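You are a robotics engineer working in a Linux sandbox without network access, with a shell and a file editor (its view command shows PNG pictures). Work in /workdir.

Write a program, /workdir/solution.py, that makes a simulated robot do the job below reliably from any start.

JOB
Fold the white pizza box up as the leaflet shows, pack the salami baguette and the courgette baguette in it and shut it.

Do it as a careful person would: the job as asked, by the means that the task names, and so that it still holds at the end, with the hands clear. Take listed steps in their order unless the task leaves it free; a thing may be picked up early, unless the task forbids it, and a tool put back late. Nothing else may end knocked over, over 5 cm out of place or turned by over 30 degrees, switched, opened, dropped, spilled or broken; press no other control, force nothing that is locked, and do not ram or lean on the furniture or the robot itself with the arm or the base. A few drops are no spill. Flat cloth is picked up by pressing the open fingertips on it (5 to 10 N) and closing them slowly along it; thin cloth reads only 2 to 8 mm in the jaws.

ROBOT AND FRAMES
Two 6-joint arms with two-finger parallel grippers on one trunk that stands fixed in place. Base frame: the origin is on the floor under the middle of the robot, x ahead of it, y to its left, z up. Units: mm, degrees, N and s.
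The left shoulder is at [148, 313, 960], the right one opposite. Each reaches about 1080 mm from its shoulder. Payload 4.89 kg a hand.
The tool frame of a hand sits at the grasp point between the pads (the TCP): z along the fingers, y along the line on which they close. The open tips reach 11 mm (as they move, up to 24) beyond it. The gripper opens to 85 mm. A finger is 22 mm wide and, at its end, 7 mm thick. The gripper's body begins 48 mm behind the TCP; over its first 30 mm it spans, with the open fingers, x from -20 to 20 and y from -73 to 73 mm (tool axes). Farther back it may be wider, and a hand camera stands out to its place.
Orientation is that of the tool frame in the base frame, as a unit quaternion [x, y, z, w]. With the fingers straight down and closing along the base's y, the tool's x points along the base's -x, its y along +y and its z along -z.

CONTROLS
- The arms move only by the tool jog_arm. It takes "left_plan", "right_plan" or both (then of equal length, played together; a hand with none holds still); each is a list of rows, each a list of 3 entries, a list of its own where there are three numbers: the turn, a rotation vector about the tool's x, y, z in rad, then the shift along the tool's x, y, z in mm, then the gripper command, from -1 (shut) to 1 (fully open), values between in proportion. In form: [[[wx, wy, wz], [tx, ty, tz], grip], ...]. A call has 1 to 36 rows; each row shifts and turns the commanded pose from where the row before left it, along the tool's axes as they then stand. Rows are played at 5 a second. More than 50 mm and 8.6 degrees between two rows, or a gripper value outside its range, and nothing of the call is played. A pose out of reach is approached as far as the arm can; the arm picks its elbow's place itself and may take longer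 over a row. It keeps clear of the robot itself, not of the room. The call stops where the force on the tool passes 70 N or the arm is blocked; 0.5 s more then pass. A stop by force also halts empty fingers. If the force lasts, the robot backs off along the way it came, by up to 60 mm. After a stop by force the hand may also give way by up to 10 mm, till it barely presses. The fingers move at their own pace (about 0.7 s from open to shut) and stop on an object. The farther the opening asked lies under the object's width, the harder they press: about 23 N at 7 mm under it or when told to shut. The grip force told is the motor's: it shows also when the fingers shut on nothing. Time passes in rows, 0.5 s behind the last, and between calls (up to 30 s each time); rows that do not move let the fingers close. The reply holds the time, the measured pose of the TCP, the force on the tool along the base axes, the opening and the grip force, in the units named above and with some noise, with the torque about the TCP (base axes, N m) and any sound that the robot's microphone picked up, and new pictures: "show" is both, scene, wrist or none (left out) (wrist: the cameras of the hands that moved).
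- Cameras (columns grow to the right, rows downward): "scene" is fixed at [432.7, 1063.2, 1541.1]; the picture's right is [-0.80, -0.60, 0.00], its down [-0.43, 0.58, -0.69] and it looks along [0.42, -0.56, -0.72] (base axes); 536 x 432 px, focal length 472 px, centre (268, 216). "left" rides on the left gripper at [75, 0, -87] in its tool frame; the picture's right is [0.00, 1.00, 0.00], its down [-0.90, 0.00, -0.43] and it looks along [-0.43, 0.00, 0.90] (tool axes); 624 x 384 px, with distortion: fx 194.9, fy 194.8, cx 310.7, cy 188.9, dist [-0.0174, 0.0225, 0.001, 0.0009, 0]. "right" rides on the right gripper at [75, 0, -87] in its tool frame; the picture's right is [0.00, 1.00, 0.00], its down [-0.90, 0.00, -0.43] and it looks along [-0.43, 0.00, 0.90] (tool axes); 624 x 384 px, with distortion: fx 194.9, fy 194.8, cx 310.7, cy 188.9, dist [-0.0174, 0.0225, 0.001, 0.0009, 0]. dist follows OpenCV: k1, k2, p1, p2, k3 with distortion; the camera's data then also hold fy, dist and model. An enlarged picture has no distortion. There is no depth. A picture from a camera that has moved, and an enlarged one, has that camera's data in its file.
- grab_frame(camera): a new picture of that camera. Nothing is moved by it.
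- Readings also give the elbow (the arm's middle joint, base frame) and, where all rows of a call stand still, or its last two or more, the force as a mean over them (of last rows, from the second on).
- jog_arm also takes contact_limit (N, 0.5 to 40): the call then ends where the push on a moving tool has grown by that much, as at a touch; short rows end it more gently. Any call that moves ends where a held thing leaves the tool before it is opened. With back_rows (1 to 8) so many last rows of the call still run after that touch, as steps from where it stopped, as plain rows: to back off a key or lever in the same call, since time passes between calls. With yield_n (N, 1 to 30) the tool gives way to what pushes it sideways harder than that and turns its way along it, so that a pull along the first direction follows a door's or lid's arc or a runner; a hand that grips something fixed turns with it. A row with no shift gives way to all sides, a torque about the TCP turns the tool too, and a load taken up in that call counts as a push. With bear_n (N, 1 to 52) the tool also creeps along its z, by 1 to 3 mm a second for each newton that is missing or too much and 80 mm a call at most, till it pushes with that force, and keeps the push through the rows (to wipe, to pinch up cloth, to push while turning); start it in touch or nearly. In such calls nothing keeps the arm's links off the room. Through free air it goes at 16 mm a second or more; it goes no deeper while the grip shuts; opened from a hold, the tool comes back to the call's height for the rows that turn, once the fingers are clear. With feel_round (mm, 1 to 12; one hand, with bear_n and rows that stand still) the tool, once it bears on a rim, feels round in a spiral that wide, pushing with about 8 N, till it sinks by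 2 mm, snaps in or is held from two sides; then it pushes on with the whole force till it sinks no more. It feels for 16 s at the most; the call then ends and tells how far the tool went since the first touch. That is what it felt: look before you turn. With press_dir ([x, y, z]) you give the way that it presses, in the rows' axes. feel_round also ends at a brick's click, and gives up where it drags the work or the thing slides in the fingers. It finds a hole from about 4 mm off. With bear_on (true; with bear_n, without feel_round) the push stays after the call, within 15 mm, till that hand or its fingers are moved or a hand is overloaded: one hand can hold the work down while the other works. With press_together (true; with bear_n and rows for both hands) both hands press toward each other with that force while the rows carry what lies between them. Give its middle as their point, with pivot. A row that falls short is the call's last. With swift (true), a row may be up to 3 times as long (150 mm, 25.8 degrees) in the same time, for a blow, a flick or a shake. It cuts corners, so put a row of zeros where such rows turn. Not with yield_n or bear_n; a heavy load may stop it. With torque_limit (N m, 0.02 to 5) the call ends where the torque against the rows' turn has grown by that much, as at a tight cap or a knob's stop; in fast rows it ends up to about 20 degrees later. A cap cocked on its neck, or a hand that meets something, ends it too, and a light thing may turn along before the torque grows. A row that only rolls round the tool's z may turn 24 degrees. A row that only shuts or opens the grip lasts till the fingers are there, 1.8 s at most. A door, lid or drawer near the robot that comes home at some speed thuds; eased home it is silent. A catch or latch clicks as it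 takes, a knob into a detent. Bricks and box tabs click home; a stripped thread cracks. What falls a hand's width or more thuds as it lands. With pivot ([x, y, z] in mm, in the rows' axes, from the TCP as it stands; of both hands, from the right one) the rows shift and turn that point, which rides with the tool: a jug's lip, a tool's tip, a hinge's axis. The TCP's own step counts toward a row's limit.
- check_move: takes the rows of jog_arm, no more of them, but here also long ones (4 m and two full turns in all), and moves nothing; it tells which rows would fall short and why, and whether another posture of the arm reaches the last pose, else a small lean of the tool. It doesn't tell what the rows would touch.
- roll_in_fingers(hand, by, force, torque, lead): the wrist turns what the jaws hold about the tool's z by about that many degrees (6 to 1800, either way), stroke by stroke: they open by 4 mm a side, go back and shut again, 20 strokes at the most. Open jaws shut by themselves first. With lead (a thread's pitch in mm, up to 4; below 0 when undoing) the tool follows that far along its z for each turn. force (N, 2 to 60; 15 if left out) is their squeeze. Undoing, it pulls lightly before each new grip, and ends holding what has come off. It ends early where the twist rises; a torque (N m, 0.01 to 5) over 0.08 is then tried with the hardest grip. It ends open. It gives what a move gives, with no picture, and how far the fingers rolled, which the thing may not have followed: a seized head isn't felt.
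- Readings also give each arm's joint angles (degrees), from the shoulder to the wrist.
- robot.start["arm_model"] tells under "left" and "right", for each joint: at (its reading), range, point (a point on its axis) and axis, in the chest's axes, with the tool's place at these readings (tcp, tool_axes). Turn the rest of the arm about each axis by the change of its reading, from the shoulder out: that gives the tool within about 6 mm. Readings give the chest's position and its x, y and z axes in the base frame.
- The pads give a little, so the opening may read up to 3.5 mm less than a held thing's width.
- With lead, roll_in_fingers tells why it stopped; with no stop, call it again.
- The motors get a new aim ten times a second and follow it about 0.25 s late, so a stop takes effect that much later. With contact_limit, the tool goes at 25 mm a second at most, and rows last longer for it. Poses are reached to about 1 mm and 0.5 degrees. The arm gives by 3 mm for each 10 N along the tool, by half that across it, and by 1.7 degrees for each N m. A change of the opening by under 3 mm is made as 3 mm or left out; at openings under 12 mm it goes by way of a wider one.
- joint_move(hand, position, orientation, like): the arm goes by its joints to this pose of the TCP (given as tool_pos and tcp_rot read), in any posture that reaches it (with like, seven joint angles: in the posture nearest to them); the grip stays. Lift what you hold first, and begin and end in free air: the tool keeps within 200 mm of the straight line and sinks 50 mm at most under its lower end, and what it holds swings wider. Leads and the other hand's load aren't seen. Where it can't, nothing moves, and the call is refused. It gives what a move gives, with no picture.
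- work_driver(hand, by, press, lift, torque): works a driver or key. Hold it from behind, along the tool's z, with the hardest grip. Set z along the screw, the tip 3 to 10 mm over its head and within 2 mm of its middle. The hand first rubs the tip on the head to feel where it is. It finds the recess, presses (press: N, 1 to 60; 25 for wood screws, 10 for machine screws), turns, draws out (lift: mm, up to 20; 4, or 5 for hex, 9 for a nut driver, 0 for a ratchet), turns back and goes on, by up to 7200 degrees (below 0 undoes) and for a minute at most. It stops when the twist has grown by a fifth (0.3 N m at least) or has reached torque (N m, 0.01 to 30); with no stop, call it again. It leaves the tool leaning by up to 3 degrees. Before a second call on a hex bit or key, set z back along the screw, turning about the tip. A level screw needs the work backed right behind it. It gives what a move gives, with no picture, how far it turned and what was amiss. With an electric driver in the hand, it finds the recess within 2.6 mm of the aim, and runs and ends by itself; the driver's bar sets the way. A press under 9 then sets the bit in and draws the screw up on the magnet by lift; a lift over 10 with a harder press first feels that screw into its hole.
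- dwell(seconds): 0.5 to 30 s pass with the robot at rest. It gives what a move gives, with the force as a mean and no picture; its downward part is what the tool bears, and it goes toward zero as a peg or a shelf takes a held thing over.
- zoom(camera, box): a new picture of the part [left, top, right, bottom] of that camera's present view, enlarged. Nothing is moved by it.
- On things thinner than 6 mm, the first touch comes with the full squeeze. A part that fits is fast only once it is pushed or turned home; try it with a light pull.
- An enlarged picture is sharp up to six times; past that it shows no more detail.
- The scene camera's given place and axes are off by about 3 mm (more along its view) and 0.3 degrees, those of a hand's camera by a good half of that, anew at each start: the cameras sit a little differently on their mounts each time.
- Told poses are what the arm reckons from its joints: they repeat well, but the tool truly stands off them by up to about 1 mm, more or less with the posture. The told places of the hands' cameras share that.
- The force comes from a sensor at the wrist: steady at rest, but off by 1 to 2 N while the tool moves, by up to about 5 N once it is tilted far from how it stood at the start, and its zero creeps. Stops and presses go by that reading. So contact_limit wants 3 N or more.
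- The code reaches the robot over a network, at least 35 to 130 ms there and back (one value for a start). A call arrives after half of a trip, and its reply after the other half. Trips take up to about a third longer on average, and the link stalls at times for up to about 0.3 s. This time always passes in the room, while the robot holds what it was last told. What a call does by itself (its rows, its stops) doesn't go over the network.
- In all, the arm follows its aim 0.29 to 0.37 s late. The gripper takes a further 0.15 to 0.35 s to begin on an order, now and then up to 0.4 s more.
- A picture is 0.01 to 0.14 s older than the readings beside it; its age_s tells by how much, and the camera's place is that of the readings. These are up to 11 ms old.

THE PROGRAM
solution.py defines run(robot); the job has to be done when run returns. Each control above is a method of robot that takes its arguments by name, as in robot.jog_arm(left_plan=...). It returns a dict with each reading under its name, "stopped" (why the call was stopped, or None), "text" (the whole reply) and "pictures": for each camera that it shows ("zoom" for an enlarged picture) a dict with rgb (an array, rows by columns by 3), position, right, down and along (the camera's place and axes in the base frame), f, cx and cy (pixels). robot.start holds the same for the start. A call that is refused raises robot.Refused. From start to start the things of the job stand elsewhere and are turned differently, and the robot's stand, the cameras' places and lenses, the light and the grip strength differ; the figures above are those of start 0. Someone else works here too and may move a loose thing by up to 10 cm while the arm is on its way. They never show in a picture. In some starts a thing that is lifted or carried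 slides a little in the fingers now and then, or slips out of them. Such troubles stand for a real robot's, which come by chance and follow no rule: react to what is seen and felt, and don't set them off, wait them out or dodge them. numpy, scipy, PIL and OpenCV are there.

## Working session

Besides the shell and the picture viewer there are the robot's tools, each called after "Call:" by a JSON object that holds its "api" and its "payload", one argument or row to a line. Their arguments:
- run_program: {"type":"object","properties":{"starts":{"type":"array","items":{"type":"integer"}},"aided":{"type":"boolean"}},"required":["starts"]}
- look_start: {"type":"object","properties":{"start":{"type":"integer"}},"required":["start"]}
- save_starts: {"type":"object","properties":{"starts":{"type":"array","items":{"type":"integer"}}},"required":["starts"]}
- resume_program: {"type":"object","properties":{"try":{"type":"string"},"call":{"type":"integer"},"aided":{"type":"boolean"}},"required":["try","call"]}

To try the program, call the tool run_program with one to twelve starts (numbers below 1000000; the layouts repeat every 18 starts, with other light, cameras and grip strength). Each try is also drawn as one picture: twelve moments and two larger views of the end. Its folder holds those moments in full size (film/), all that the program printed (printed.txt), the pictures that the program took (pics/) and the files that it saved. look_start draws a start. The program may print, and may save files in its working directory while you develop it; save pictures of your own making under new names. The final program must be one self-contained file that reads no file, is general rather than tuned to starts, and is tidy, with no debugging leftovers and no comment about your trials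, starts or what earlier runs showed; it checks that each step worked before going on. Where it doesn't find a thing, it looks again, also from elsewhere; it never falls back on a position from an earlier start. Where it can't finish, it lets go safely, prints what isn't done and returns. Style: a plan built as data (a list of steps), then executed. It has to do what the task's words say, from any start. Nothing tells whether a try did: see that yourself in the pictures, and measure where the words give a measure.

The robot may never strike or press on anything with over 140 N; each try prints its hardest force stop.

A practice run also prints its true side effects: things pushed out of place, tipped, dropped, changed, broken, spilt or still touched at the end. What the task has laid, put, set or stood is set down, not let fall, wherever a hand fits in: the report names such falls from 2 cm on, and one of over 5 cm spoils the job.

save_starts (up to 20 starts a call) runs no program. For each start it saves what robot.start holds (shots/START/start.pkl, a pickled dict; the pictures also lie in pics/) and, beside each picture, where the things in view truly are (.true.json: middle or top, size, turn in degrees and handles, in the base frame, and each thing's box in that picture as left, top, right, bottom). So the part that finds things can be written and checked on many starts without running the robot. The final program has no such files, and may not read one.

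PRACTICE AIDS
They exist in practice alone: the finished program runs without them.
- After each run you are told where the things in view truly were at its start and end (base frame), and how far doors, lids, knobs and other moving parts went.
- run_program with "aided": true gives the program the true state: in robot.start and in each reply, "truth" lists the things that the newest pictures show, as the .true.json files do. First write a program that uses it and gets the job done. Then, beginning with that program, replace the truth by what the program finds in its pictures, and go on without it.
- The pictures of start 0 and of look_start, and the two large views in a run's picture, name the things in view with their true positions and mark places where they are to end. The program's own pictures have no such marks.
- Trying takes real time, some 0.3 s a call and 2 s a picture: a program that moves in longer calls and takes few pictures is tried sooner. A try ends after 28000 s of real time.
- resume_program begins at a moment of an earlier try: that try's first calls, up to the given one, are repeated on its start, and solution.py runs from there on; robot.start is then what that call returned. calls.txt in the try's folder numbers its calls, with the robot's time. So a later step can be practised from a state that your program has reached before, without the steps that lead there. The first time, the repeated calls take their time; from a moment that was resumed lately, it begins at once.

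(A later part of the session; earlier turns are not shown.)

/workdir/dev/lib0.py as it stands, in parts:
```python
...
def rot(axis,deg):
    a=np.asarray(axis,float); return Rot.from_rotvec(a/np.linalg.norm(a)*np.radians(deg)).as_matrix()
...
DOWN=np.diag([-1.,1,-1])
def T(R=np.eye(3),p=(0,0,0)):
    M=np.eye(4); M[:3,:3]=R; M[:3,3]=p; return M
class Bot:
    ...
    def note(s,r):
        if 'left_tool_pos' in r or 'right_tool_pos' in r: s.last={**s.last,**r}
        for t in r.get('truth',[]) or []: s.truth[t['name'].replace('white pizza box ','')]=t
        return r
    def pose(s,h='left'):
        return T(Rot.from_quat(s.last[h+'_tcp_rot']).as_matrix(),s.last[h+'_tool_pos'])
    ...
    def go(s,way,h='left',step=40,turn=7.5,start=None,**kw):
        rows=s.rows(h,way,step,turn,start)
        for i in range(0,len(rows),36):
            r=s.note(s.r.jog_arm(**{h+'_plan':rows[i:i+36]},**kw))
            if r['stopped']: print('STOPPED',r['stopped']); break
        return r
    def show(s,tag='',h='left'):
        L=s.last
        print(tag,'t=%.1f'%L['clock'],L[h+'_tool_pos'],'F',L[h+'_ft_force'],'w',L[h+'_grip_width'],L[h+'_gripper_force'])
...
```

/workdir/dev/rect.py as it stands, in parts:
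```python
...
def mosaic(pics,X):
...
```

Call:
{"api": "run_program", "payload": {
  "starts": [13],
  "aided": true
}}

```text
start 13: the program ran to its end; ended at 11 s after 8 calls; force stops 0; side effects: none; picture: runs/005_start13/film.png
truly, at the start (base frame, mm): white pizza box middle [853.0, 483.0, 741.0], turned -3.0 degrees; salami baguette middle [819.0, 124.0, 763.0], turned 58.0 degrees; white pizza box inside top [853.0, 485.0, 743.0], turned -3.0 degrees; courgette baguette middle [746.0, 179.0, 763.0], turned 50.0 degrees; red plug middle [756.0, -58.0, 747.0], turned -81.0 degrees; yellow plug middle [758.0, -198.0, 747.0], turned -81.0 degrees; serving board middle [783.0, 151.0, 746.0], turned 53.0 degrees; white pizza box left side middle [738.0, 490.0, 741.0], turned to 0.0 degrees (shut 90.0, open 0.0); white pizza box left back ear middle [744.0, 610.0, 741.0], turned to 0.0 degrees (shut 90.0, open 0.0)
truly, at the end (base frame, mm): white pizza box middle [853.0, 483.0, 741.0], turned -3.0 degrees; salami baguette middle [819.0, 124.0, 763.0], turned 58.0 degrees; white pizza box inside top [853.0, 485.0, 743.0], turned -3.0 degrees; courgette baguette middle [746.0, 179.0, 763.0], turned 50.0 degrees; white pizza box left side middle [738.0, 490.0, 741.0], turned to 0.0 degrees (shut 90.0, open 0.0); white pizza box left back ear middle [744.0, 610.0, 741.0], turned to 0.0 degrees (shut 90.0, open 0.0); red plug middle [756.0, -58.0, 747.0], turned -81.0 degrees; white pizza box back wall middle [860.0, 604.0, 741.0], turned to -0.0 degrees (shut 90.0, open 0.0); white pizza box left front ear middle [731.0, 368.0, 741.0], turned to -0.0 degrees (shut 90.0, open 0.0); white pizza box front wall middle [846.0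, 363.0, 741.0], turned to -0.0 degrees (shut 90.0, open 0.0); yellow plug middle [758.0, -198.0, 747.0], turned -81.0 degrees; white pizza box wall top middle [845.0, 336.0, 741.0], turned to -0.0 degrees (shut 90.0, open 0.0); white pizza box left lid wing middle [761.0, 728.0, 741.0], turned to 0.0 degrees (shut 90.0, open 0.0); white pizza box right side middle [969.0, 477.0, 741.0], turned to 0.0 degrees (shut 90.0, open 0.0); white pizza box inner wall middle [843.0, 309.0, 741.0], turned to 0.0 degrees (shut 90.0, open 0.0); white pizza box lid middle [866.0, 719.0, 741.0], turned to 0.0 degrees (shut 90.0, open 0.0)
truly, parts that move: white pizza box left side turns from 90 (shut) to 0 (open) degrees: 0 at the start, 0 to 0 on the way, 0 at the end; white pizza box left back ear turns from 90 (shut) to 0 (open) degrees: 0 at the start, 0 to 0 on the way, 0 at the end; white pizza box back wall turns from 90 (shut) to 0 (open) degrees: -0 at the start, -0 to -0 on the way, -0 at the end; white pizza box left front ear turns from 90 (shut) to 0 (open) degrees: -0 at the start, -0 to -0 on the way, -0 at the end; white pizza box front wall turns from 90 (shut) to 0 (open) degrees: -0 at the start, -0 to -0 on the way, -0 at the end; white pizza box wall top turns from 90 (shut) to 0 (open) degrees: -0 at the start, -0 to -0 on the way, -0 at the end; white pizza box left lid wing turns from 90 (shut) to 0 (open) degrees: 0 at the start, 0 to 0 on the way, 0 at the end; white pizza box right side turns from 90 (shut) to 0 (open) degrees: 0 at the start, 0 to 0 on the way, 0 at the end
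[[-3.81871566e-01  9.02000541e-01 -2.01417803e-01]
 [ 7.97823754e-01  4.31734900e-01  4.20811398e-01]
 [ 4.66531204e-01  5.71335945e-17 -8.84504741e-01]]
 t=3.7 [749.8, 519.9, 1000.3] F [-0.1, -2.5, 0.8] w 85.0 0.0
 t=5.8 [749.7, 519.9, 1000.3] F [-0.4, -2.4, 1.0] w 45.2 0.2
 t=7.8 [749.8, 519.9, 999.9] F [-0.3, -2.1, 0.9] w 0.0 31.8
 t=11.2 [750.4, 519.9, 999.6] F [0.5, -2.7, 0.6] w 0.0 31.9
```

View /tmp/maps.png

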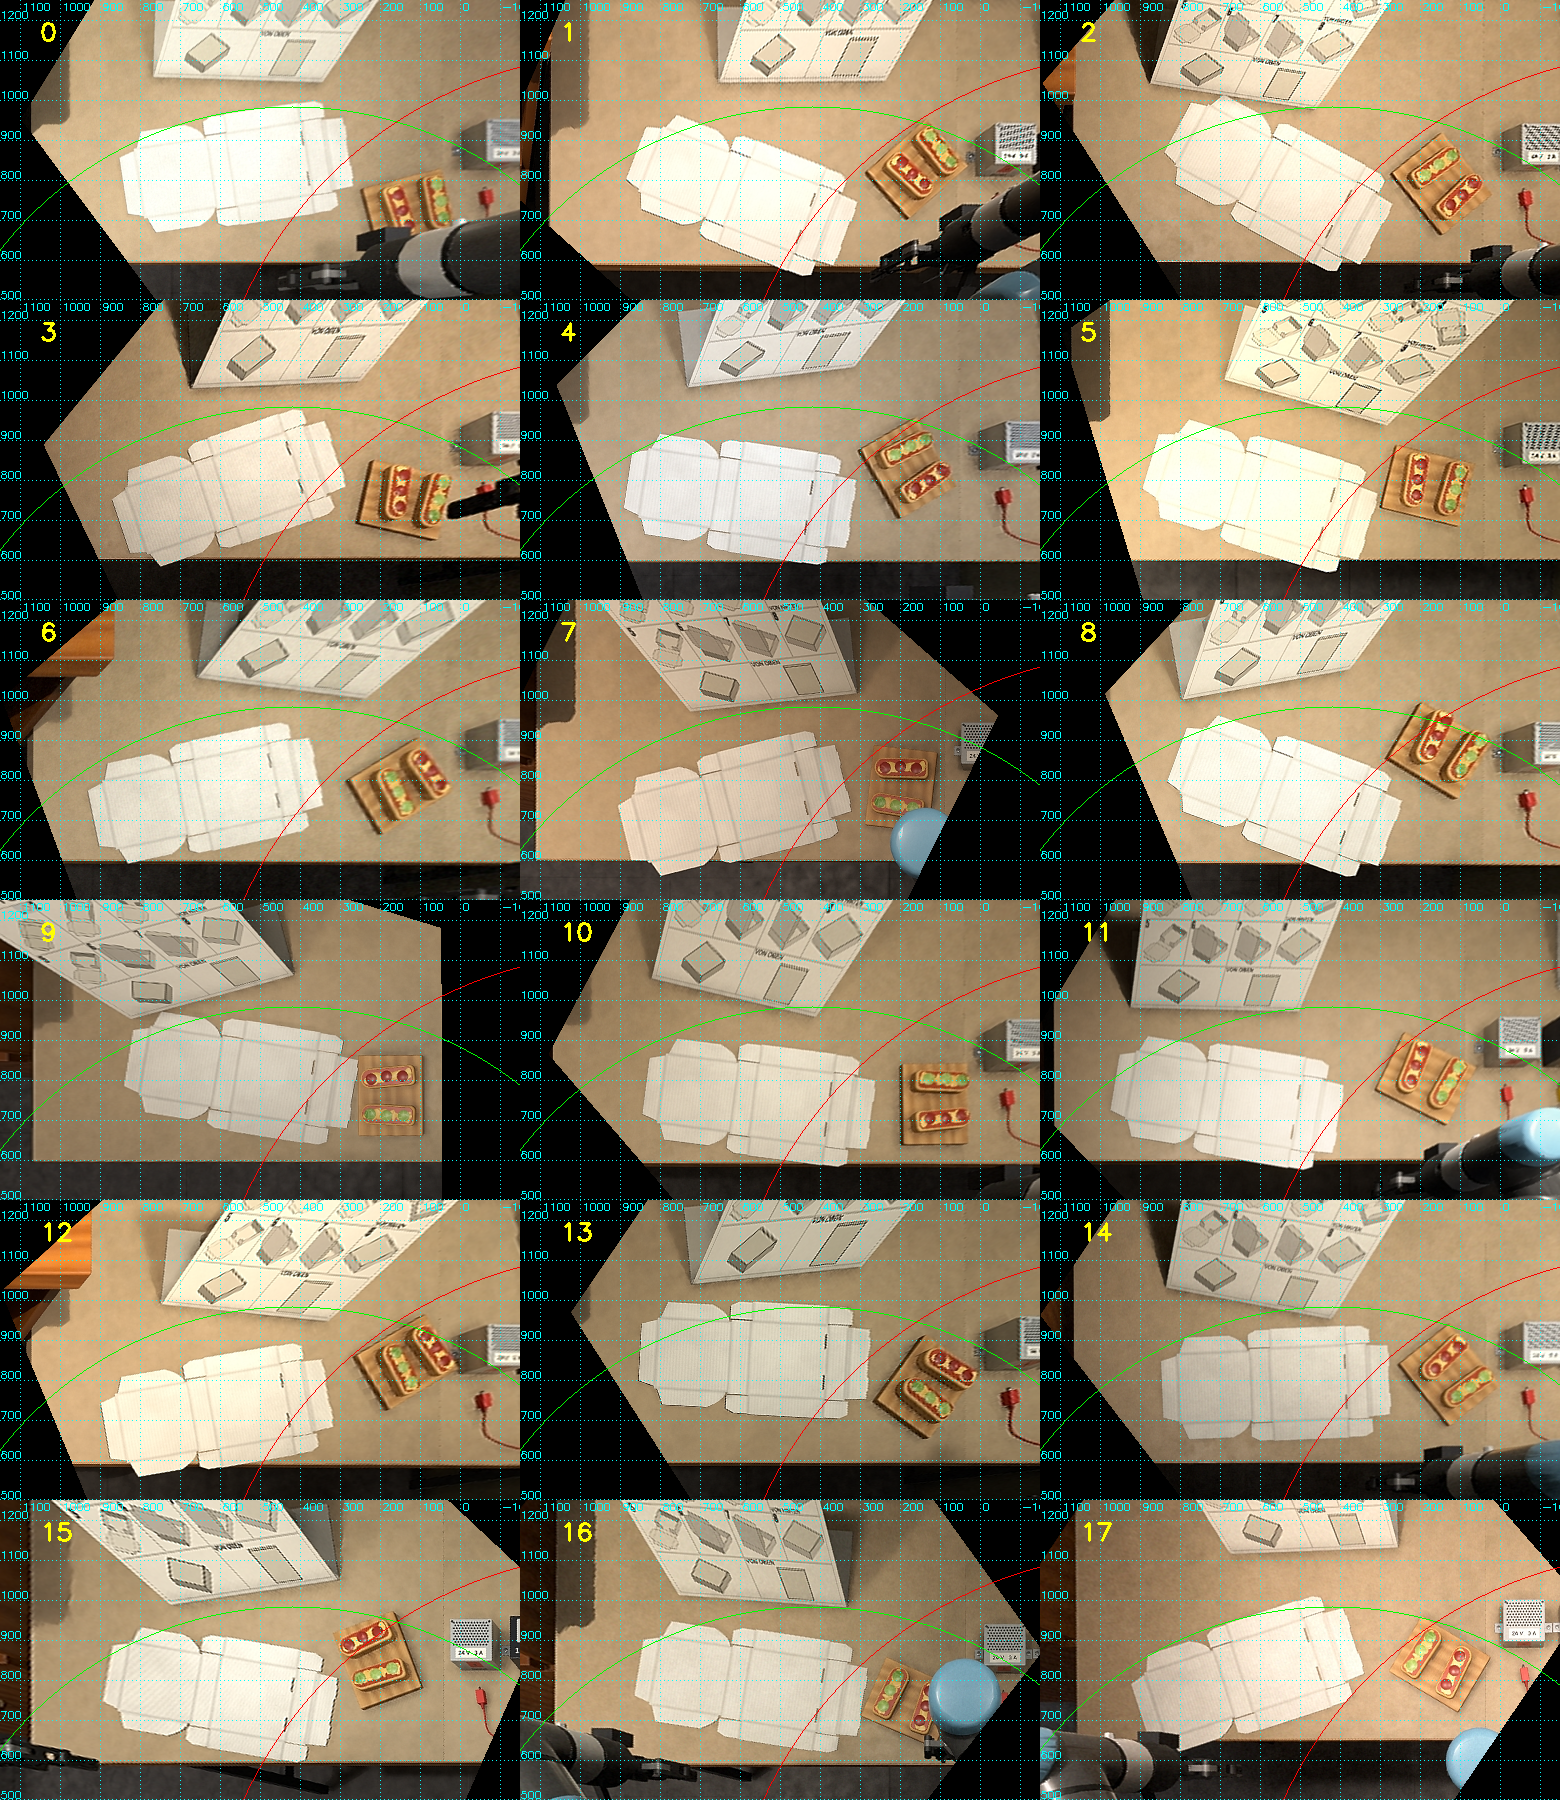

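```bash
cd /workdir; cat > dev/gshow.py <<'EOF'
import sys; sys.path.insert(0,'dev')
from rect import *
g=pickle.load(open('runs/005_start13/g.pkl','rb'))
tiles=[]
for k,(M,w,z) in enumerate(g):
    a,bb=np.meshgrid(np.arange(-100,100,1/2.),np.arange(-170,40,1/2.))
    ax=M[:3,1] if k<3 else M[:3,0]
    Xw=M[:3,3]+a[...,None]*ax+bb[...,None]*M[:3,2]
    im=mosaic([z],Xw); im=(255*(im/255.)**.5).astype(np.uint8)
    for v in range(-160,40,20):
        im[(v+170)*2,::5]=(0,255,255); cv2.putText(im,str(v),(0,(v+170)*2-2),0,.35,(0,0,255))
    for v in range(-80,100,20):
        im[::5,(v+100)*2]=(0,255,255); cv2.putText(im,str(v),((v+100)*2,415),0,.35,(0,0,255))
    tiles.append(im)
Image.fromarray(np.hstack(tiles)).save('/tmp/g.png')
EOF
python3 dev/gshow.py
```

```text
(no output)
```

View /tmp/g.png

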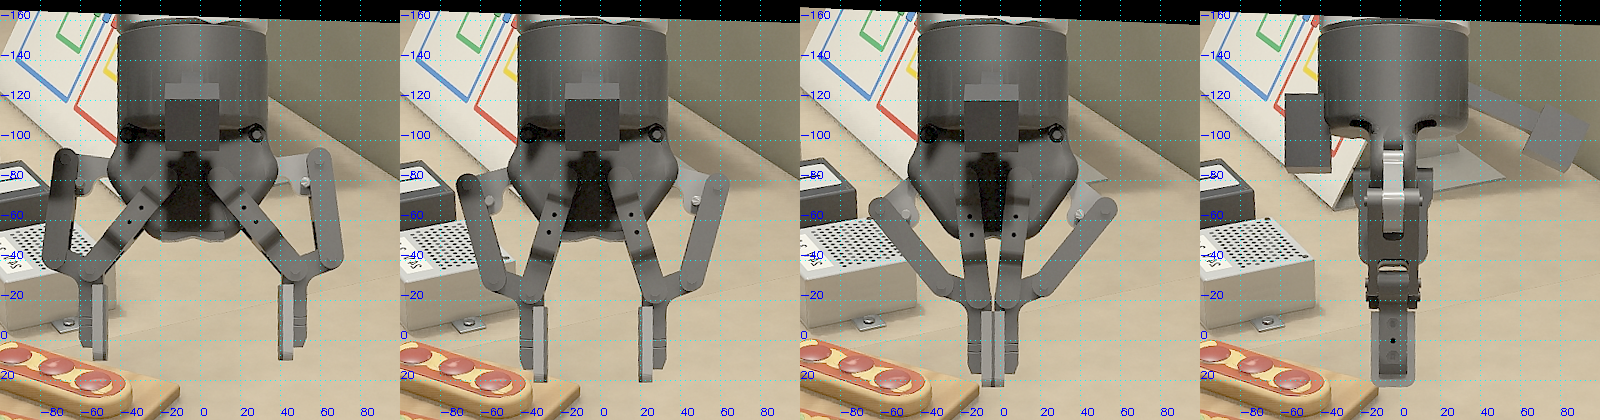

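```bash
cd /workdir; cat >> dev/lib0.py <<'EOF'
def tip(w):
    return 11+np.sqrt(57.5**2-(37-(85.2-w)/2)**2)-44.0
def boxframe(b):
    t=b.truth['white pizza box']
    c=np.array(t['centre'],float); c[2]=740
    ds=[]
    for n,sg in (('left side',(0,1)),('right side',(0,-1)),('front wall',(-1,0)),('back wall',(1,0))):
        if n in b.truth: 
            a=b.truth[n]['axis']; ds.append((np.degrees(np.arctan2(a[1],a[0])-np.arctan2(sg[1],sg[0]))-t['yaw']+180)%360-180)
    return T(rot(Z,t['yaw']+np.clip(np.mean(ds),-.5,.5)),c)
def about(p,axis,deg):
    R=rot(axis,deg); p=np.asarray(p,float)
    return T(R,p-R@p)
def state(b,tag=''):
    r=b.note(b.r.grab_frame(camera='scene'))
    bb=[t for t in r['truth'] if t['name']=='white pizza box']
    ab=lambda n:''.join(w[0] for w in n.replace('white pizza box ','').split()).upper()
    L=b.last
    print(tag,'t=%.1f'%L['clock'],'F',L['left_ft_force'],'w',L['left_grip_width'],[(t['centre'],t['yaw'],t['tilt']) for t in bb],' '.join('%s=%.0f'%(ab(t['name']),t['now']) for t in sorted(r['truth'],key=lambda t:t['name']) if 'now' in t and abs(t['now'])>.6))
    return r
EOF
cat > dev/e3.py <<'EOF'
def run(robot):
    b=Bot(robot)
    B=boxframe(b)
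    M=B@T(DOWN,[0,30,3+11+15])
    b.go([(T(M[:3,:3],M[:3,3]+[0,0,80]),85),(M,85)])
    r=b.go([(B@T(DOWN,[0,30,3+11-6]),85,2)],contact_limit=5); b.show('touch'); print(r['text'][:200])
    z=b.pose()[2,3]
    r=b.note(robot.dwell(seconds=1)); b.show('dwell')
    B2=T(np.eye(3),[690,520,740])
    r=b.go([(B2@T(DOWN,[0,30,z-740-1]),85,8)]); b.show('dragged'); state(b)
    b.go([(B2@T(DOWN,[0,30,100]),85)]); state(b)
    B=boxframe(b)
    # tool pointing +x, closing vertically
    Rh=rot(Y,-90)@rot(Z,90)@DOWN
    print(Rh)
    b.go([(B@T(rot(Z,90)@DOWN,[-180,0,100]),40),(B@T(Rh,[-180,0,1.5]),40)]); b.show('pre'); print(b.last['left_joint angles'])
    G=B@T(Rh,[-91.5-25-24,0,1.5])
    b.go([(G,40,10),(G,0),(G,0),(G,0),(G,0),(G,0)]); state(b,'gripped')
    for a in (10,20,30,45,60,75,90,105,120):
        Mx=B@about([-91.5,0,1.5],Y,a)@np.linalg.inv(B)@G
        b.go([(Mx,0,10)],turn=4); state(b,'a=%d'%a); print(b.last['left_torque'])
    b.go([(Mx,60)]*6); state(b,'open')
    b.go([(Mx@T(p=[0,0,-60]),60)]); state(b,'away')
    for i in range(3):
        b.note(robot.dwell(seconds=5)); state(b,'wait')
EOF
cat dev/lib0.py dev/e3.py > solution.py
```

```text
(no output)
```

Call:
{"api": "run_program", "payload": {
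  "starts": [10],
  "aided": true
}}

```text
start 10: the program ran to its end; ended at 53 s after 38 calls; force stops 0; side effects: none; picture: runs/006_start10/film.png
truly, at the start (base frame, mm): white pizza box middle [744.0, 472.0, 741.0], turned -7.0 degrees; salami baguette middle [698.0, 122.0, 763.0], turned -84.0 degrees; white pizza box inside top [744.0, 474.0, 743.0], turned -7.0 degrees; courgette baguette middle [790.0, 124.0, 763.0], turned -92.0 degrees; red plug middle [756.0, -58.0, 747.0], turned -81.0 degrees; serving board middle [743.0, 123.0, 746.0], turned -89.0 degrees; yellow plug middle [758.0, -198.0, 747.0], turned -81.0 degrees; white pizza box left side middle [629.0, 487.0, 741.0], turned to 0.0 degrees (shut 90.0, open 0.0); white pizza box inner wall middle [722.0, 298.0, 741.0], turned to 0.0 degrees (shut 90.0, open 0.0); white pizza box left front ear middle [614.0, 365.0, 741.0], turned to -0.0 degrees (shut 90.0, open 0.0); white pizza box left back ear middle [644.0, 606.0, 741.0], turned to 0.0 degrees (shut 90.0, open 0.0); white pizza box wall top middle [725.0, 325.0, 741.0], turned to -0.0 degrees (shut 90.0, open 0.0); white pizza box front wall middle [728.0, 352.0, 741.0], turned to -0.0 degrees (shut 90.0, open 0.0)
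truly, at the end (base frame, mm): white pizza box middle [722.0, 489.0, 742.0], turned -6.0 degrees; salami baguette middle [698.0, 122.0, 763.0], turned -84.0 degrees; white pizza box inside top [722.0, 491.0, 743.0], turned -6.0 degrees; courgette baguette middle [790.0, 124.0, 763.0], turned -92.0 degrees; white pizza box left side middle [607.0, 502.0, 742.0], turned to 0.0 degrees (shut 90.0, open 0.0); white pizza box back wall middle [735.0, 609.0, 741.0], turned to -0.0 degrees (shut 90.0, open 0.0); white pizza box front wall middle [708.0, 369.0, 742.0], turned to 0.0 degrees (shut 90.0, open 0.0); white pizza box left back ear middle [620.0, 621.0, 742.0], turned to 0.0 degrees (shut 90.0, open 0.0); white pizza box left front ear middle [593.0, 380.0, 742.0], turned to 0.0 degrees (shut 90.0, open 0.0); white pizza box wall top middle [705.0, 342.0, 742.0], turned to 0.0 degrees (shut 90.0, open 0.0); white pizza box right side middle [837.0, 476.0, 742.0], turned to 0.0 degrees (shut 90.0, open 0.0); white pizza box inner wall middle [702.0, 315.0, 742.0], turned to -0.0 degrees (shut 90.0, open 0.0); white pizza box right back ear middle [850.0, 596.0, 742.0], turned to 0.0 degrees (shut 90.0, open 0.0); white pizza box right front ear middle [823.0, 355.0, 742.0], turned to 0.0 degrees (shut 90.0, open 0.0); white pizza box lid middle [748.0, 724.0, 741.0], turned to 0.0 degrees (shut 90.0, open 0.0); white pizza box left lid wing middle [643.0, 739.0, 742.0], turned to 0.0 degrees (shut 90.0, open 0.0)
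truly, parts that move: white pizza box left side turns from 90 (shut) to 0 (open) degrees: 0 at the start, 0 to 0 on the way, 0 at the end; white pizza box inner wall turns from 90 (shut) to 0 (open) degrees: 0 at the start, 0 to 0 on the way, -0 at the end; white pizza box left front ear turns from 90 (shut) to 0 (open) degrees: -0 at the start, -0 to -0 on the way, 0 at the end; white pizza box left back ear turns from 90 (shut) to 0 (open) degrees: 0 at the start, 0 to 0 on the way, 0 at the end; white pizza box wall top turns from 90 (shut) to 0 (open) degrees: -0 at the start, -0 to -0 on the way, 0 at the end; white pizza box front wall turns from 90 (shut) to 0 (open) degrees: -0 at the start, -0 to -0 on the way, 0 at the end; white pizza box back wall turns from 90 (shut) to 0 (open) degrees: -0 at the start, -0 to -0 on the way, -0 at the end; white pizza box right side turns from 90 (shut) to 0 (open) degrees: 0 at the start, 0 to 0 on the way, 0 at the end
STOPPED stopped in row 10 (left hand): the force on the tool changed by as much as was asked; the commanded pose now lies on the row's line, as far along as the tool got
touch t=5.8 [747.8, 501.9, 754.2] F [0.1, 0.6, 1.0] w 85.0 0.3
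clock: 5.8
left_tool_pos: [747.8, 501.9, 754.2]
left_tcp_rot: [0.064, 0.998, 0.001, 0.001]
left_ft_force: [0.1, 0.6, 1.0]
left_torque: [-0.09, 0.0, 0.01]
left_grip_width: 85.0
left_gripper_force: 0.3

dwell t=7.4 [747.8, 501.9, 754.2] F [-0.1, 0.5, 0.8] w 85.0 0.2
dragged t=10.2 [690.0, 550.3, 753.8] F [0.9, -0.7, 2.8] w 85.0 0.0
 t=10.2 F [0.9, -0.7, 2.8] w 85.0 [([722.0, 489.0, 741.0], -6.0, 0)] 
 t=11.6 F [0.1, 0.4, 0.0] w 85.0 [([722.0, 489.0, 742.0], -6.0, 0)] 
[[-4.93038066e-32 -2.22044605e-16  1.00000000e+00]
 [-1.00000000e+00  2.22044605e-16  0.00000000e+00]
 [-2.22044605e-16 -1.00000000e+00 -2.22044605e-16]]
pre t=16.5 [542.6, 508.4, 780.9] F [3.5, -3.8, -1.2] w 40.6 0.0
[-46.7, 50.9, 0.0, 148.4, 239.4, 49.7, 52.3]
gripped t=17.5 F [3.5, -3.7, -1.2] w 40.6 [([722.0, 489.0, 742.0], -6.0, 0)] 
a=10 t=19.2 F [3.5, -3.7, -1.3] w 0.0 [([722.0, 489.0, 742.0], -6.0, 0)] 
[0.22, 0.05, 0.38]
a=20 t=20.3 F [3.1, -3.6, -1.3] w 0.0 [([722.0, 489.0, 742.0], -6.0, 0)] 
[0.18, 0.04, 0.37]
a=30 t=22.2 F [3.0, -4.1, -1.2] w 0.0 [([722.0, 489.0, 742.0], -6.0, 0)] 
[0.17, -0.02, 0.48]
a=45 t=23.9 F [2.6, -3.2, -1.4] w 0.0 [([722.0, 489.0, 742.0], -6.0, 0)] 
[0.25, 0.06, 0.29]
a=60 t=25.6 F [1.9, -2.0, -0.8] w 0.0 [([722.0, 489.0, 742.0], -6.0, 0)] 
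[0.21, 0.13, 0.1]
a=75 t=27.4 F [0.8, -1.0, -0.5] w 0.0 [([722.0, 489.0, 742.0], -6.0, 0)] 
[0.11, 0.09, 0.03]
a=90 t=29.1 F [0.2, 0.5, 0.2] w 0.0 [([722.0, 489.0, 742.0], -6.0, 0)] 
[-0.08, 0.02, -0.03]
a=105 t=30.8 F [-0.9, 1.3, 0.6] w 0.0 [([722.0, 489.0, 742.0], -6.0, 0)] 
[-0.17, -0.16, 0.06]
a=120 t=32.6 F [-1.7, 2.4, 1.6] w 0.0 [([722.0, 489.0, 742.0], -6.0, 0)] 
[-0.33, -0.33, 0.2]
open t=34.7 F [-1.9, 2.5, 1.7] w 60.1 [([722.0, 489.0, 742.0], -6.0, 0)] 
away t=36.0 F [-1.8, 2.3, 1.2] w 60.1 [([722.0, 489.0, 742.0], -6.0, 0)] 
wait t=41.7 F [-2.0, 2.1, 1.5] w 60.1 [([722.0, 489.0, 742.0], -6.0, 0)] 
wait t=47.5 F [-1.9, 2.2, 1.4] w 60.1 [([722.0, 489.0, 742.0], -6.0, 0)] 
wait t=53.2 F [-1.7, 2.2, 1.6] w 60.1 [([722.0, 489.0, 742.0], -6.0, 0)]
```

```bash
cd /workdir; cat > dev/kin.py <<'EOF'
import numpy as np, pickle
from scipy.spatial.transform import Rotation as Rot
exec(open('/workdir/dev/lib0.py').read())
S0=pickle.load(open('/workdir/shots/0/start.pkl','rb'))
IDX=[0,1,3,4,5,6]
class Arm:
    def __init__(s,h):
        m=S0['arm_model'][h]
        s.at=np.array(m['at'])[IDX]; s.P=np.array(m['point'])[IDX]+[0,0,960]; s.A=np.array(m['axis'])[IDX]
        s.rng=np.array(m['range'])[IDX]
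        s.M=T(np.array(m['tool_axes']).T,np.array(m['tcp'])+[0,0,960])
    def fk(s,q):
        G=np.eye(4); P=[];A=[]
        for i in range(6):
            P.append(G[:3,:3]@s.P[i]+G[:3,3]); A.append(G[:3,:3]@s.A[i])
            G=G@about(s.P[i],s.A[i],q[i]-s.at[i])
        return G@s.M,np.array(P),np.array(A)
    def ik(s,M,q=None,it=60):
        q=s.at.copy() if q is None else np.array(q,float)
        for _ in range(it):
            C,P,A=s.fk(q)
            e=np.r_[M[:3,3]-C[:3,3],200*Rot.from_matrix(M[:3,:3]@C[:3,:3].T).as_rotvec()]
            if np.linalg.norm(e)<.05: break
            J=np.vstack([np.cross(A,C[:3,3]-P).T,200*A.T])
            dq=J.T@np.linalg.solve(J@J.T+25*np.eye(6),e)
            dq*=min(1,.25/np.abs(dq).max())
            q=np.clip(q+np.degrees(dq),s.rng[:,0],s.rng[:,1])
        return q,np.linalg.norm(e)
EOF
cat > dev/e3.py <<'EOF'
def run(robot):
    b=Bot(robot)
    B=boxframe(b)
    M=B@T(DOWN,[0,30,3+11+15])
    b.go([(T(M[:3,:3],M[:3,3]+[0,0,80]),85),(M,85),(B@T(DOWN,[0,30,3+11-2.5]),85,3)]); b.show('touch')
    B2=T(np.eye(3),[690,520,740])
    r=b.go([(B2@T(DOWN,[0,30,3+11-2.5]),85,8)],start=B@T(DOWN,[0,30,3+11-2.5])); b.show('dragged'); state(b)
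    b.go([(B2@T(DOWN,[0,30,100]),85)]); state(b)
    B=boxframe(b)
    Rh=rot(Y,-45)@rot(Z,90)@DOWN
    # finger point: inner edge of the lower finger's tip
    w=50; s=1 if Rh[2,1]<0 else -1
    off=np.array([0,s*w/2,tip(w)])
    P=lambda x,z:B@T(Rh,np.array([x,0,z])-Rh@off)
    b.go([(P(-170,60),w),(P(-170,-12),w),(P(-128,-12),w)]); b.show('pre'); print(b.last['left_joint angles'])
    for x,z in ((-128,0),(-128,10),(-125,15),(-120,20),(-115,25),(-110,28),(-105,30),(-100,32),(-95,34),(-90,34),(-80,34),(-70,34)):
        b.go([(P(x,z),w,5)]); state(b,'%d %d'%(x,z))
    b.go([(P(-170,34),w,10)]); state(b,'away')
    for i in range(2):
        b.note(robot.dwell(seconds=10)); state(b,'wait')
EOF
cat dev/lib0.py dev/e3.py > solution.py
```

```text
(no output)
```

Call:
{"api": "run_program", "payload": {
  "starts": [10],
  "aided": true
}}

```text
start 10: the program ran to its end; ended at 53 s after 36 calls; force stops 0; side effects: none; picture: runs/007_start10/film.png
truly, at the start (base frame, mm): white pizza box middle [744.0, 472.0, 741.0], turned -7.0 degrees; salami baguette middle [698.0, 122.0, 763.0], turned -84.0 degrees; white pizza box inside top [744.0, 474.0, 743.0], turned -7.0 degrees; courgette baguette middle [790.0, 124.0, 763.0], turned -92.0 degrees; red plug middle [756.0, -58.0, 747.0], turned -81.0 degrees; serving board middle [743.0, 123.0, 746.0], turned -89.0 degrees; yellow plug middle [758.0, -198.0, 747.0], turned -81.0 degrees; white pizza box left side middle [629.0, 487.0, 741.0], turned to 0.0 degrees (shut 90.0, open 0.0); white pizza box inner wall middle [722.0, 298.0, 741.0], turned to 0.0 degrees (shut 90.0, open 0.0); white pizza box left front ear middle [614.0, 365.0, 741.0], turned to -0.0 degrees (shut 90.0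, open 0.0); white pizza box left back ear middle [644.0, 606.0, 741.0], turned to 0.0 degrees (shut 90.0, open 0.0); white pizza box wall top middle [725.0, 325.0, 741.0], turned to -0.0 degrees (shut 90.0, open 0.0); white pizza box front wall middle [728.0, 352.0, 741.0], turned to -0.0 degrees (shut 90.0, open 0.0)
truly, at the end (base frame, mm): white pizza box middle [765.0, 505.0, 742.0], turned -2.0 degrees; salami baguette middle [698.0, 122.0, 763.0], turned -84.0 degrees; white pizza box inside top [766.0, 507.0, 743.0], turned -2.0 degrees; courgette baguette middle [790.0, 124.0, 763.0], turned -92.0 degrees; white pizza box left side middle [650.0, 509.0, 742.0], turned to -0.0 degrees (shut 90.0, open 0.0); white pizza box left back ear middle [654.0, 629.0, 742.0], turned to 0.0 degrees (shut 90.0, open 0.0); white pizza box left front ear middle [646.0, 387.0, 742.0], turned to 0.1 degrees (shut 90.0, open 0.0); white pizza box back wall middle [769.0, 626.0, 742.0], turned to 0.3 degrees (shut 90.0, open 0.0); white pizza box left lid wing middle [667.0, 748.0, 742.0], turned to -0.0 degrees (shut 90.0, open 0.0); white pizza box front wall middle [762.0, 385.0, 742.0], turned to 0.8 degrees (shut 90.0, open 0.0); white pizza box wall top middle [761.0, 357.0, 742.0], turned to -0.0 degrees (shut 90.0, open 0.0); red plug middle [756.0, -58.0, 747.0], turned -81.0 degrees; serving board middle [743.0, 123.0, 746.0], turned -89.0 degrees; white pizza box inner wall middle [760.0, 330.0, 743.0], turned to -0.0 degrees (shut 90.0, open 0.0); white pizza box lid middle [773.0, 742.0, 742.0], turned to -0.3 degrees (shut 90.0, open 0.0); white pizza box right side middle [881.0, 502.0, 742.0], turned to 0.0 degrees (shut 90.0, open 0.0)
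truly, parts that move: white pizza box left side turns from 90 (shut) to 0 (open) degrees: 0 at the start, 0 to 0 on the way, -0 at the end; white pizza box inner wall turns from 90 (shut) to 0 (open) degrees: 0 at the start, 0 to 0 on the way, -0 at the end; white pizza box left front ear turns from 90 (shut) to 0 (open) degrees: -0 at the start, -0 to 0.1 on the way, 0.1 at the end; white pizza box left back ear turns from 90 (shut) to 0 (open) degrees: 0 at the start, 0 to 0 on the way, 0 at the end; white pizza box wall top turns from 90 (shut) to 0 (open) degrees: -0 at the start, -0 to -0 on the way, -0 at the end; white pizza box front wall turns from 90 (shut) to 0 (open) degrees: -0 at the start, -0 to 0.8 on the way, 0.8 at the end; white pizza box back wall turns from 90 (shut) to 0 (open) degrees: 0 at the start, -0.5 to 0.3 on the way, 0.3 at the end; white pizza box right side turns from 90 (shut) to 0 (open) degrees: 0 at the start, 0 to 0 on the way, 0 at the end
touch t=4.4 [747.7, 502.2, 754.0] F [-1.0, -0.2, 4.2] w 85.0 0.2
dragged t=7.1 [689.9, 550.2, 754.1] F [1.6, -0.8, 3.6] w 85.0 0.1
 t=7.1 F [1.6, -0.8, 3.6] w 85.0 [([704.0, 504.0, 741.0], -7.0, 0)] 
 t=8.7 F [0.2, 0.5, 0.1] w 85.0 [([704.0, 504.0, 742.0], -7.0, 0)] 
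pre t=12.9 [580.1, 518.7, 761.2] F [2.7, -2.9, -1.3] w 49.9 0.4
[-40.0, 43.8, 0.0, 140.9, 219.0, 59.1, 52.7]
-128 0 t=14.3 F [2.8, -3.3, -1.7] w 49.9 [([705.0, 504.0, 746.0], -7.0, 2)] 
-128 10 t=15.8 F [2.6, -3.3, -2.2] w 49.9 [([707.0, 503.0, 751.0], -6.0, 4)] 
-125 15 t=16.9 F [3.0, -3.0, -1.6] w 49.9 [([710.0, 503.0, 753.0], -6.0, 5)] 
-120 20 t=18.2 F [2.2, -3.1, -1.7] w 49.9 [([715.0, 504.0, 755.0], -6.0, 6)] 
-115 25 t=19.5 F [2.5, -3.6, -1.5] w 49.9 [([720.0, 503.0, 758.0], -5.0, 7)] 
-110 28 t=20.8 F [2.7, -3.1, -1.7] w 49.9 [([724.0, 504.0, 759.0], -5.0, 7)] 
-105 30 t=22.0 F [2.5, -3.3, -1.8] w 49.9 [([730.0, 504.0, 760.0], -5.0, 8)] 
-100 32 t=23.3 F [2.6, -2.9, -1.8] w 49.9 [([735.0, 504.0, 761.0], -4.0, 8)] 
-95 34 t=24.6 F [2.6, -3.4, -1.6] w 49.9 [([740.0, 505.0, 762.0], -4.0, 8)] 
-90 34 t=25.9 F [2.4, -3.3, -1.4] w 49.9 [([746.0, 504.0, 762.0], -4.0, 8)] 
-80 34 t=27.2 F [2.3, -3.2, -1.5] w 49.9 [([757.0, 505.0, 761.0], -3.0, 8)] 
-70 34 t=28.4 F [2.3, -3.0, -1.6] w 49.9 [([767.0, 505.0, 762.0], -2.0, 8)] 
away t=31.5 F [2.9, -2.9, -1.5] w 49.9 [([765.0, 505.0, 742.0], -2.0, 0)] FW=1
wait t=42.2 F [3.0, -3.0, -1.5] w 49.9 [([765.0, 505.0, 742.0], -2.0, 0)] FW=1
wait t=52.9 F [3.2, -3.0, -1.4] w 49.9 [([765.0, 505.0, 742.0], -2.0, 0)] FW=1
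```

```bash
cd /workdir; cat >> dev/lib0.py <<'EOF'
def flapframe(B,origin,out):
    out=np.asarray(out,float)
    return B@T(np.stack([out,np.cross(Z,out),Z],1),origin)
def scis(F,phi,w,u,z,v=0,sg=1,ref='K'):
    """ref point at (u,z): K outer edge of inner fingertip, I its inner edge, O inner edge of outer fingertip"""
    c,s=np.cos(np.radians(phi)),np.sin(np.radians(phi))
    eo=np.array([c,0,s]); ez=np.array([s,0,-c]); ey=sg*eo
    R=np.stack([np.cross(ey,ez),ey,ez],1)
    off={'K':-w/2-7,'I':-w/2,'O':w/2,'C':0,'P':w/2+7}[ref]
    return F@T(R,np.array([u,v,z])-off*eo-tip(w)*ez)
EOF
cat > dev/e4.py <<'EOF'
def run(robot):
    b=Bot(robot)
    B=boxframe(b)
    F=flapframe(B,[-91.5,0,0],-X); sg=1
    w=80; p0=-np.degrees(np.arctan(2.7/w))
    b.go([(scis(F,p0,w,56,100,sg=sg,ref='O'),w),(scis(F,p0,w,56,10,sg=sg,ref='O'),w)])
    print(b.last['left_joint angles'])
    for z in (2,1,0,-1,-2,-3):
        cmd=scis(F,p0,w,56,z,sg=sg,ref='O')
        b.go([(cmd,w,3),(cmd,w),(cmd,w),(cmd,w)]); b.show('z%d'%z); print(b.last['left_mean force'],b.last['left_torque'],np.round(cmd[:3,3],1))
    for phi,w in ((-2,70),(2,67),(6,64),(10,61),(15,58),(20,55),(25,52),(30,49),(35,46),(40,43)):
        # outer pad follows the flap's edge
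        zk=3-3
        zo=zk+(w+7)*np.sin(np.radians(phi))
        uo=np.sqrt(48**2-max(zo,0)**2)
        n=scis(F,phi,w,uo,zo,sg=sg,ref='O') if phi>0 else scis(F,phi,w,48,-3,sg=sg,ref='O')
        b.go([(n,w)],turn=2); state(b,'phi %d w %d'%(phi,w)); print(b.last['left_torque'],b.last['left_gripper_force'])
    b.go([(n,80)]*5); state(b,'open')
    b.go([(T(p=[0,0,80])@n,80)]); state(b,'up')
    b.note(robot.dwell(seconds=10)); state(b,'wait')
EOF
cat dev/lib0.py dev/e4.py > solution.py
```

```text
(no output)
```

Call:
{"api": "run_program", "payload": {
  "starts": [14],
  "aided": true
}}

```text
start 14: the program ran to its end; ended at 48 s after 33 calls; force stops 0; side effects: none; picture: runs/008_start14/film.png
truly, at the start (base frame, mm): white pizza box middle [796.0, 481.0, 741.0], turned 2.0 degrees; salami baguette middle [848.0, 166.0, 763.0], turned 134.0 degrees; white pizza box inside top [796.0, 483.0, 743.0], turned 2.0 degrees; courgette baguette middle [777.0, 108.0, 763.0], turned 126.0 degrees; white pizza box left side middle [680.0, 477.0, 741.0], turned to 0.0 degrees (shut 90.0, open 0.0); white pizza box left front ear middle [685.0, 355.0, 741.0], turned to -0.0 degrees (shut 90.0, open 0.0); white pizza box left back ear middle [676.0, 597.0, 741.0], turned to 0.0 degrees (shut 90.0, open 0.0); white pizza box front wall middle [800.0, 361.0, 741.0], turned to -0.0 degrees (shut 90.0, open 0.0); red plug middle [756.0, -58.0, 747.0], turned -81.0 degrees; white pizza box wall top middle [801.0, 333.0, 741.0], turned to -0.0 degrees (shut 90.0, open 0.0); white pizza box inner wall middle [802.0, 307.0, 741.0], turned to 0.0 degrees (shut 90.0, open 0.0); white pizza box back wall middle [791.0, 602.0, 741.0], turned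 to -0.0 degrees (shut 90.0, open 0.0); white pizza box left lid wing middle [681.0, 717.0, 741.0], turned to 0.0 degrees (shut 90.0, open 0.0); yellow plug middle [758.0, -198.0, 747.0], turned -81.0 degrees; serving board middle [813.0, 138.0, 746.0], turned 129.0 degrees; white pizza box lid middle [787.0, 718.0, 741.0], turned to 0.0 degrees (shut 90.0, open 0.0)
truly, at the end (base frame, mm): white pizza box middle [782.0, 481.0, 742.0], turned 2.0 degrees; salami baguette middle [848.0, 166.0, 763.0], turned 134.0 degrees; white pizza box inside top [782.0, 483.0, 743.0], turned 2.0 degrees; courgette baguette middle [777.0, 108.0, 763.0], turned 126.0 degrees; white pizza box left side middle [667.0, 477.0, 742.0], turned to 0.6 degrees (shut 90.0, open 0.0); white pizza box left back ear middle [663.0, 597.0, 742.0], turned to 0.0 degrees (shut 90.0, open 0.0); white pizza box left front ear middle [671.0, 355.0, 742.0], turned to 0.0 degrees (shut 90.0, open 0.0); white pizza box front wall middle [787.0, 360.0, 742.0], turned to 0.0 degrees (shut 90.0, open 0.0); white pizza box back wall middle [778.0, 602.0, 742.0], turned to 0.0 degrees (shut 90.0, open 0.0); white pizza box wall top middle [788.0, 333.0, 742.0], turned to -0.0 degrees (shut 90.0, open 0.0); white pizza box inner wall middle [789.0, 306.0, 742.0], turned to -0.0 degrees (shut 90.0, open 0.0); white pizza box right side middle [898.0, 485.0, 742.0], turned to 0.0 degrees (shut 90.0, open 0.0); white pizza box right back ear middle [893.0, 605.0, 742.0], turned to 0.0 degrees (shut 90.0, open 0.0); white pizza box right front ear middle [902.0, 363.0, 742.0], turned to 0.0 degrees (shut 90.0, open 0.0); white pizza box left lid wing middle [668.0, 717.0, 742.0], turned to 0.0 degrees (shut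 90.0, open 0.0); white pizza box lid middle [774.0, 717.0, 741.0], turned to -0.0 degrees (shut 90.0, open 0.0)
truly, parts that move: white pizza box left side turns from 90 (shut) to 0 (open) degrees: 0 at the start, 0 to 11.1 on the way, 0.6 at the end; white pizza box left front ear turns from 90 (shut) to 0 (open) degrees: -0 at the start, -0 to -0 on the way, 0 at the end; white pizza box left back ear turns from 90 (shut) to 0 (open) degrees: 0 at the start, 0 to 0 on the way, 0 at the end; white pizza box front wall turns from 90 (shut) to 0 (open) degrees: -0 at the start, -0 to -0 on the way, 0 at the end; white pizza box wall top turns from 90 (shut) to 0 (open) degrees: -0 at the start, -0 to -0 on the way, -0 at the end; white pizza box inner wall turns from 90 (shut) to 0 (open) degrees: 0 at the start, 0 to 0 on the way, -0 at the end; white pizza box back wall turns from 90 (shut) to 0 (open) degrees: -0 at the start, -0 to -0 on the way, 0 at the end; white pizza box left lid wing turns from 90 (shut) to 0 (open) degrees: 0 at the start, 0 to 0 on the way, 0 at the end
[-17.6, 36.6, 0.0, 103.0, 141.6, 89.6, 74.8]
z2 t=5.8 [687.9, 476.6, 756.7] F [-0.6, 0.1, 0.6] w 79.2 0.1
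[-0.51, 0.01, 0.52] [0.01, -0.07, 0.01] [688.1 476.7 756.4]
z1 t=7.4 [688.0, 476.6, 755.7] F [-0.2, 0.0, 0.0] w 79.2 0.1
[-0.02, -0.03, -0.07] [0.02, -0.02, 0.01] [688.1 476.7 755.4]
z0 t=8.9 [688.6, 477.2, 754.4] F [0.4, -0.2, 1.2] w 79.2 0.0
[0.24, -0.21, 0.82] [0.03, 0.01, 0.02] [688.1 476.7 754.4]
z-1 t=10.5 [688.0, 476.8, 754.2] F [0.6, 1.1, 2.6] w 79.6 0.9
[0.68, 0.86, 2.36] [0.01, 0.04, -0.02] [688.1 476.7 753.4]
z-2 t=12.0 [687.8, 476.8, 753.8] F [-1.4, -0.2, 7.1] w 80.4 2.3
[-1.31, -0.3, 6.94] [0.09, 0.1, -0.02] [688.1 476.7 752.4]
z-3 t=13.6 [688.1, 476.7, 753.3] F [-1.4, -0.6, 11.2] w 81.3 4.5
[-1.16, -0.46, 11.02] [0.1, 0.12, 0.03] [688.1 476.7 751.4]
phi -2 w 70 t=15.1 F [-3.3, -0.4, 13.9] w 72.1 [([795.0, 481.0, 741.0], 2.0, 0)] 
[0.06, -0.02, 0.0] 6.4
phi 2 w 67 t=17.0 F [-1.7, -1.4, 14.0] w 70.0 [([795.0, 481.0, 741.0], 2.0, 0)] LS=3
[0.03, -0.65, 0.01] 10.7
phi 6 w 64 t=19.2 F [-0.7, -0.1, 14.0] w 67.2 [([795.0, 481.0, 741.0], 2.0, 0)] LS=11
[0.07, -0.75, -0.01] 10.3
STOPPED stopped in row 3 (left hand): the held thing left the tool; the commanded pose is now the measured one
phi 10 w 61 t=22.0 F [-1.1, -0.7, 1.8] w 60.9 [([789.0, 481.0, 742.0], 2.0, 0)] 
[0.03, -0.1, -0.01] 0.1
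phi 15 w 58 t=24.1 F [-0.9, 0.3, 3.0] w 58.8 [([786.0, 481.0, 741.0], 2.0, 0)] 
[0.1, -0.25, 0.0] 0.3
phi 20 w 55 t=25.6 F [0.9, 0.2, 5.3] w 56.4 [([783.0, 481.0, 741.0], 2.0, 0)] 
[0.09, -0.36, -0.03] 1.7
phi 25 w 52 t=27.7 F [1.1, -0.7, 4.2] w 52.0 [([778.0, 480.0, 741.0], 2.0, 0)] 
[0.04, -0.25, -0.04] 0.6
phi 30 w 49 t=29.1 F [0.3, -1.1, 3.3] w 49.6 [([776.0, 481.0, 741.0], 1.0, 0)] 
[0.12, -0.21, -0.09] 0.1
phi 35 w 46 t=31.2 F [-0.6, -1.9, 1.8] w 46.8 [([774.0, 479.0, 741.0], 1.0, 0)] 
[0.0, -0.15, -0.08] 0.1
phi 40 w 43 t=33.3 F [-0.5, -1.5, 2.5] w 44.0 [([771.0, 480.0, 741.0], 1.0, 0)] 
[0.0, -0.21, -0.05] 0.1
open t=35.2 F [-2.0, 0.0, 1.8] w 81.3 [([782.0, 481.0, 741.0], 2.0, 0)] 
up t=36.7 F [-0.4, -0.3, -1.4] w 80.1 [([782.0, 481.0, 742.0], 2.0, 0)] 
wait t=47.5 F [-0.6, -0.5, -1.6] w 80.1 [([782.0, 481.0, 742.0], 2.0, 0)]
```

```bash
cd /workdir; cat > dev/e5.py <<'EOF'
def run(robot):
    b=Bot(robot)
    B=boxframe(b)
    M=B@T(DOWN,[0,50,3+11+1])
    b.go([(T(M[:3,:3],M[:3,3]+[0,0,80]),85),(M,85)])
    b.go([(M,85)]*6,bear_n=12); b.show('touch')
    z=b.pose()[2,3]
    B2=T(np.eye(3),[700,520,740])
    r=b.go([(B2@T(DOWN,[0,50,z-740]),85,8)],bear_n=12,turn=2); b.show('dragged'); state(b)
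    b.go([(B2@T(DOWN,[0,50,100]),85)]); state(b)
    for amax in (15,30,50,70,90,110,130):
        B=boxframe(b)
        F=flapframe(B,[-91.5,0,0],-X); sg=1
        a0=b.truth['left side']['now']
        def P(th,z=1.5,extra=0):
            # inner fingertip stands 12 mm inside the hinge; outer pad meets the flap's edge
            E=np.array([48*np.cos(np.radians(th)),1.5+48*np.sin(np.radians(th))])+1.5*np.array([np.sin(np.radians(th)),-np.cos(np.radians(th))])
            phi=np.interp(th,[0,40,70,90,130],[-20,5,15,25,35])
            I=np.array([-12,z+max(0,7*np.sin(np.radians(phi)))])
            w=(E-I)@[np.cos(np.radians(phi)),np.sin(np.radians(phi))]+extra
            return scis(F,phi,w,I[0],I[1],ref='I'),w
        M,w=P(a0,extra=10)
        b.go([(T(p=[0,0,70])@M,w),(T(p=[0,0,10])@M,w),(M,w,3),(M,w),(M,w),(M,w)]); b.show('down')
        cmd=M
        for th in np.arange(a0,amax+.1,(amax-a0)/3):
            way=[P(t) for t in np.linspace(b.truth['left side']['now'],th,6)[1:]]
            b.go(way+[way[-1]]*3,start=None); state(b,' th %.0f'%th); print('      ',b.last['left_torque'],b.last['left_gripper_force'],'wcmd %.1f'%way[-1][1])
        M,w=P(amax,z=4,extra=0)
        M2=scis(F,0,80,-15,4,ref='I')
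        b.go([(M,80)]*5+[(M2,80),(T(p=[0,0,80])@M2,80)]); state(b,'released from %d'%amax)
    b.note(robot.dwell(seconds=20)); state(b,'wait')
EOF
cat dev/lib0.py dev/e5.py > solution.py
```

```text
(no output)
```

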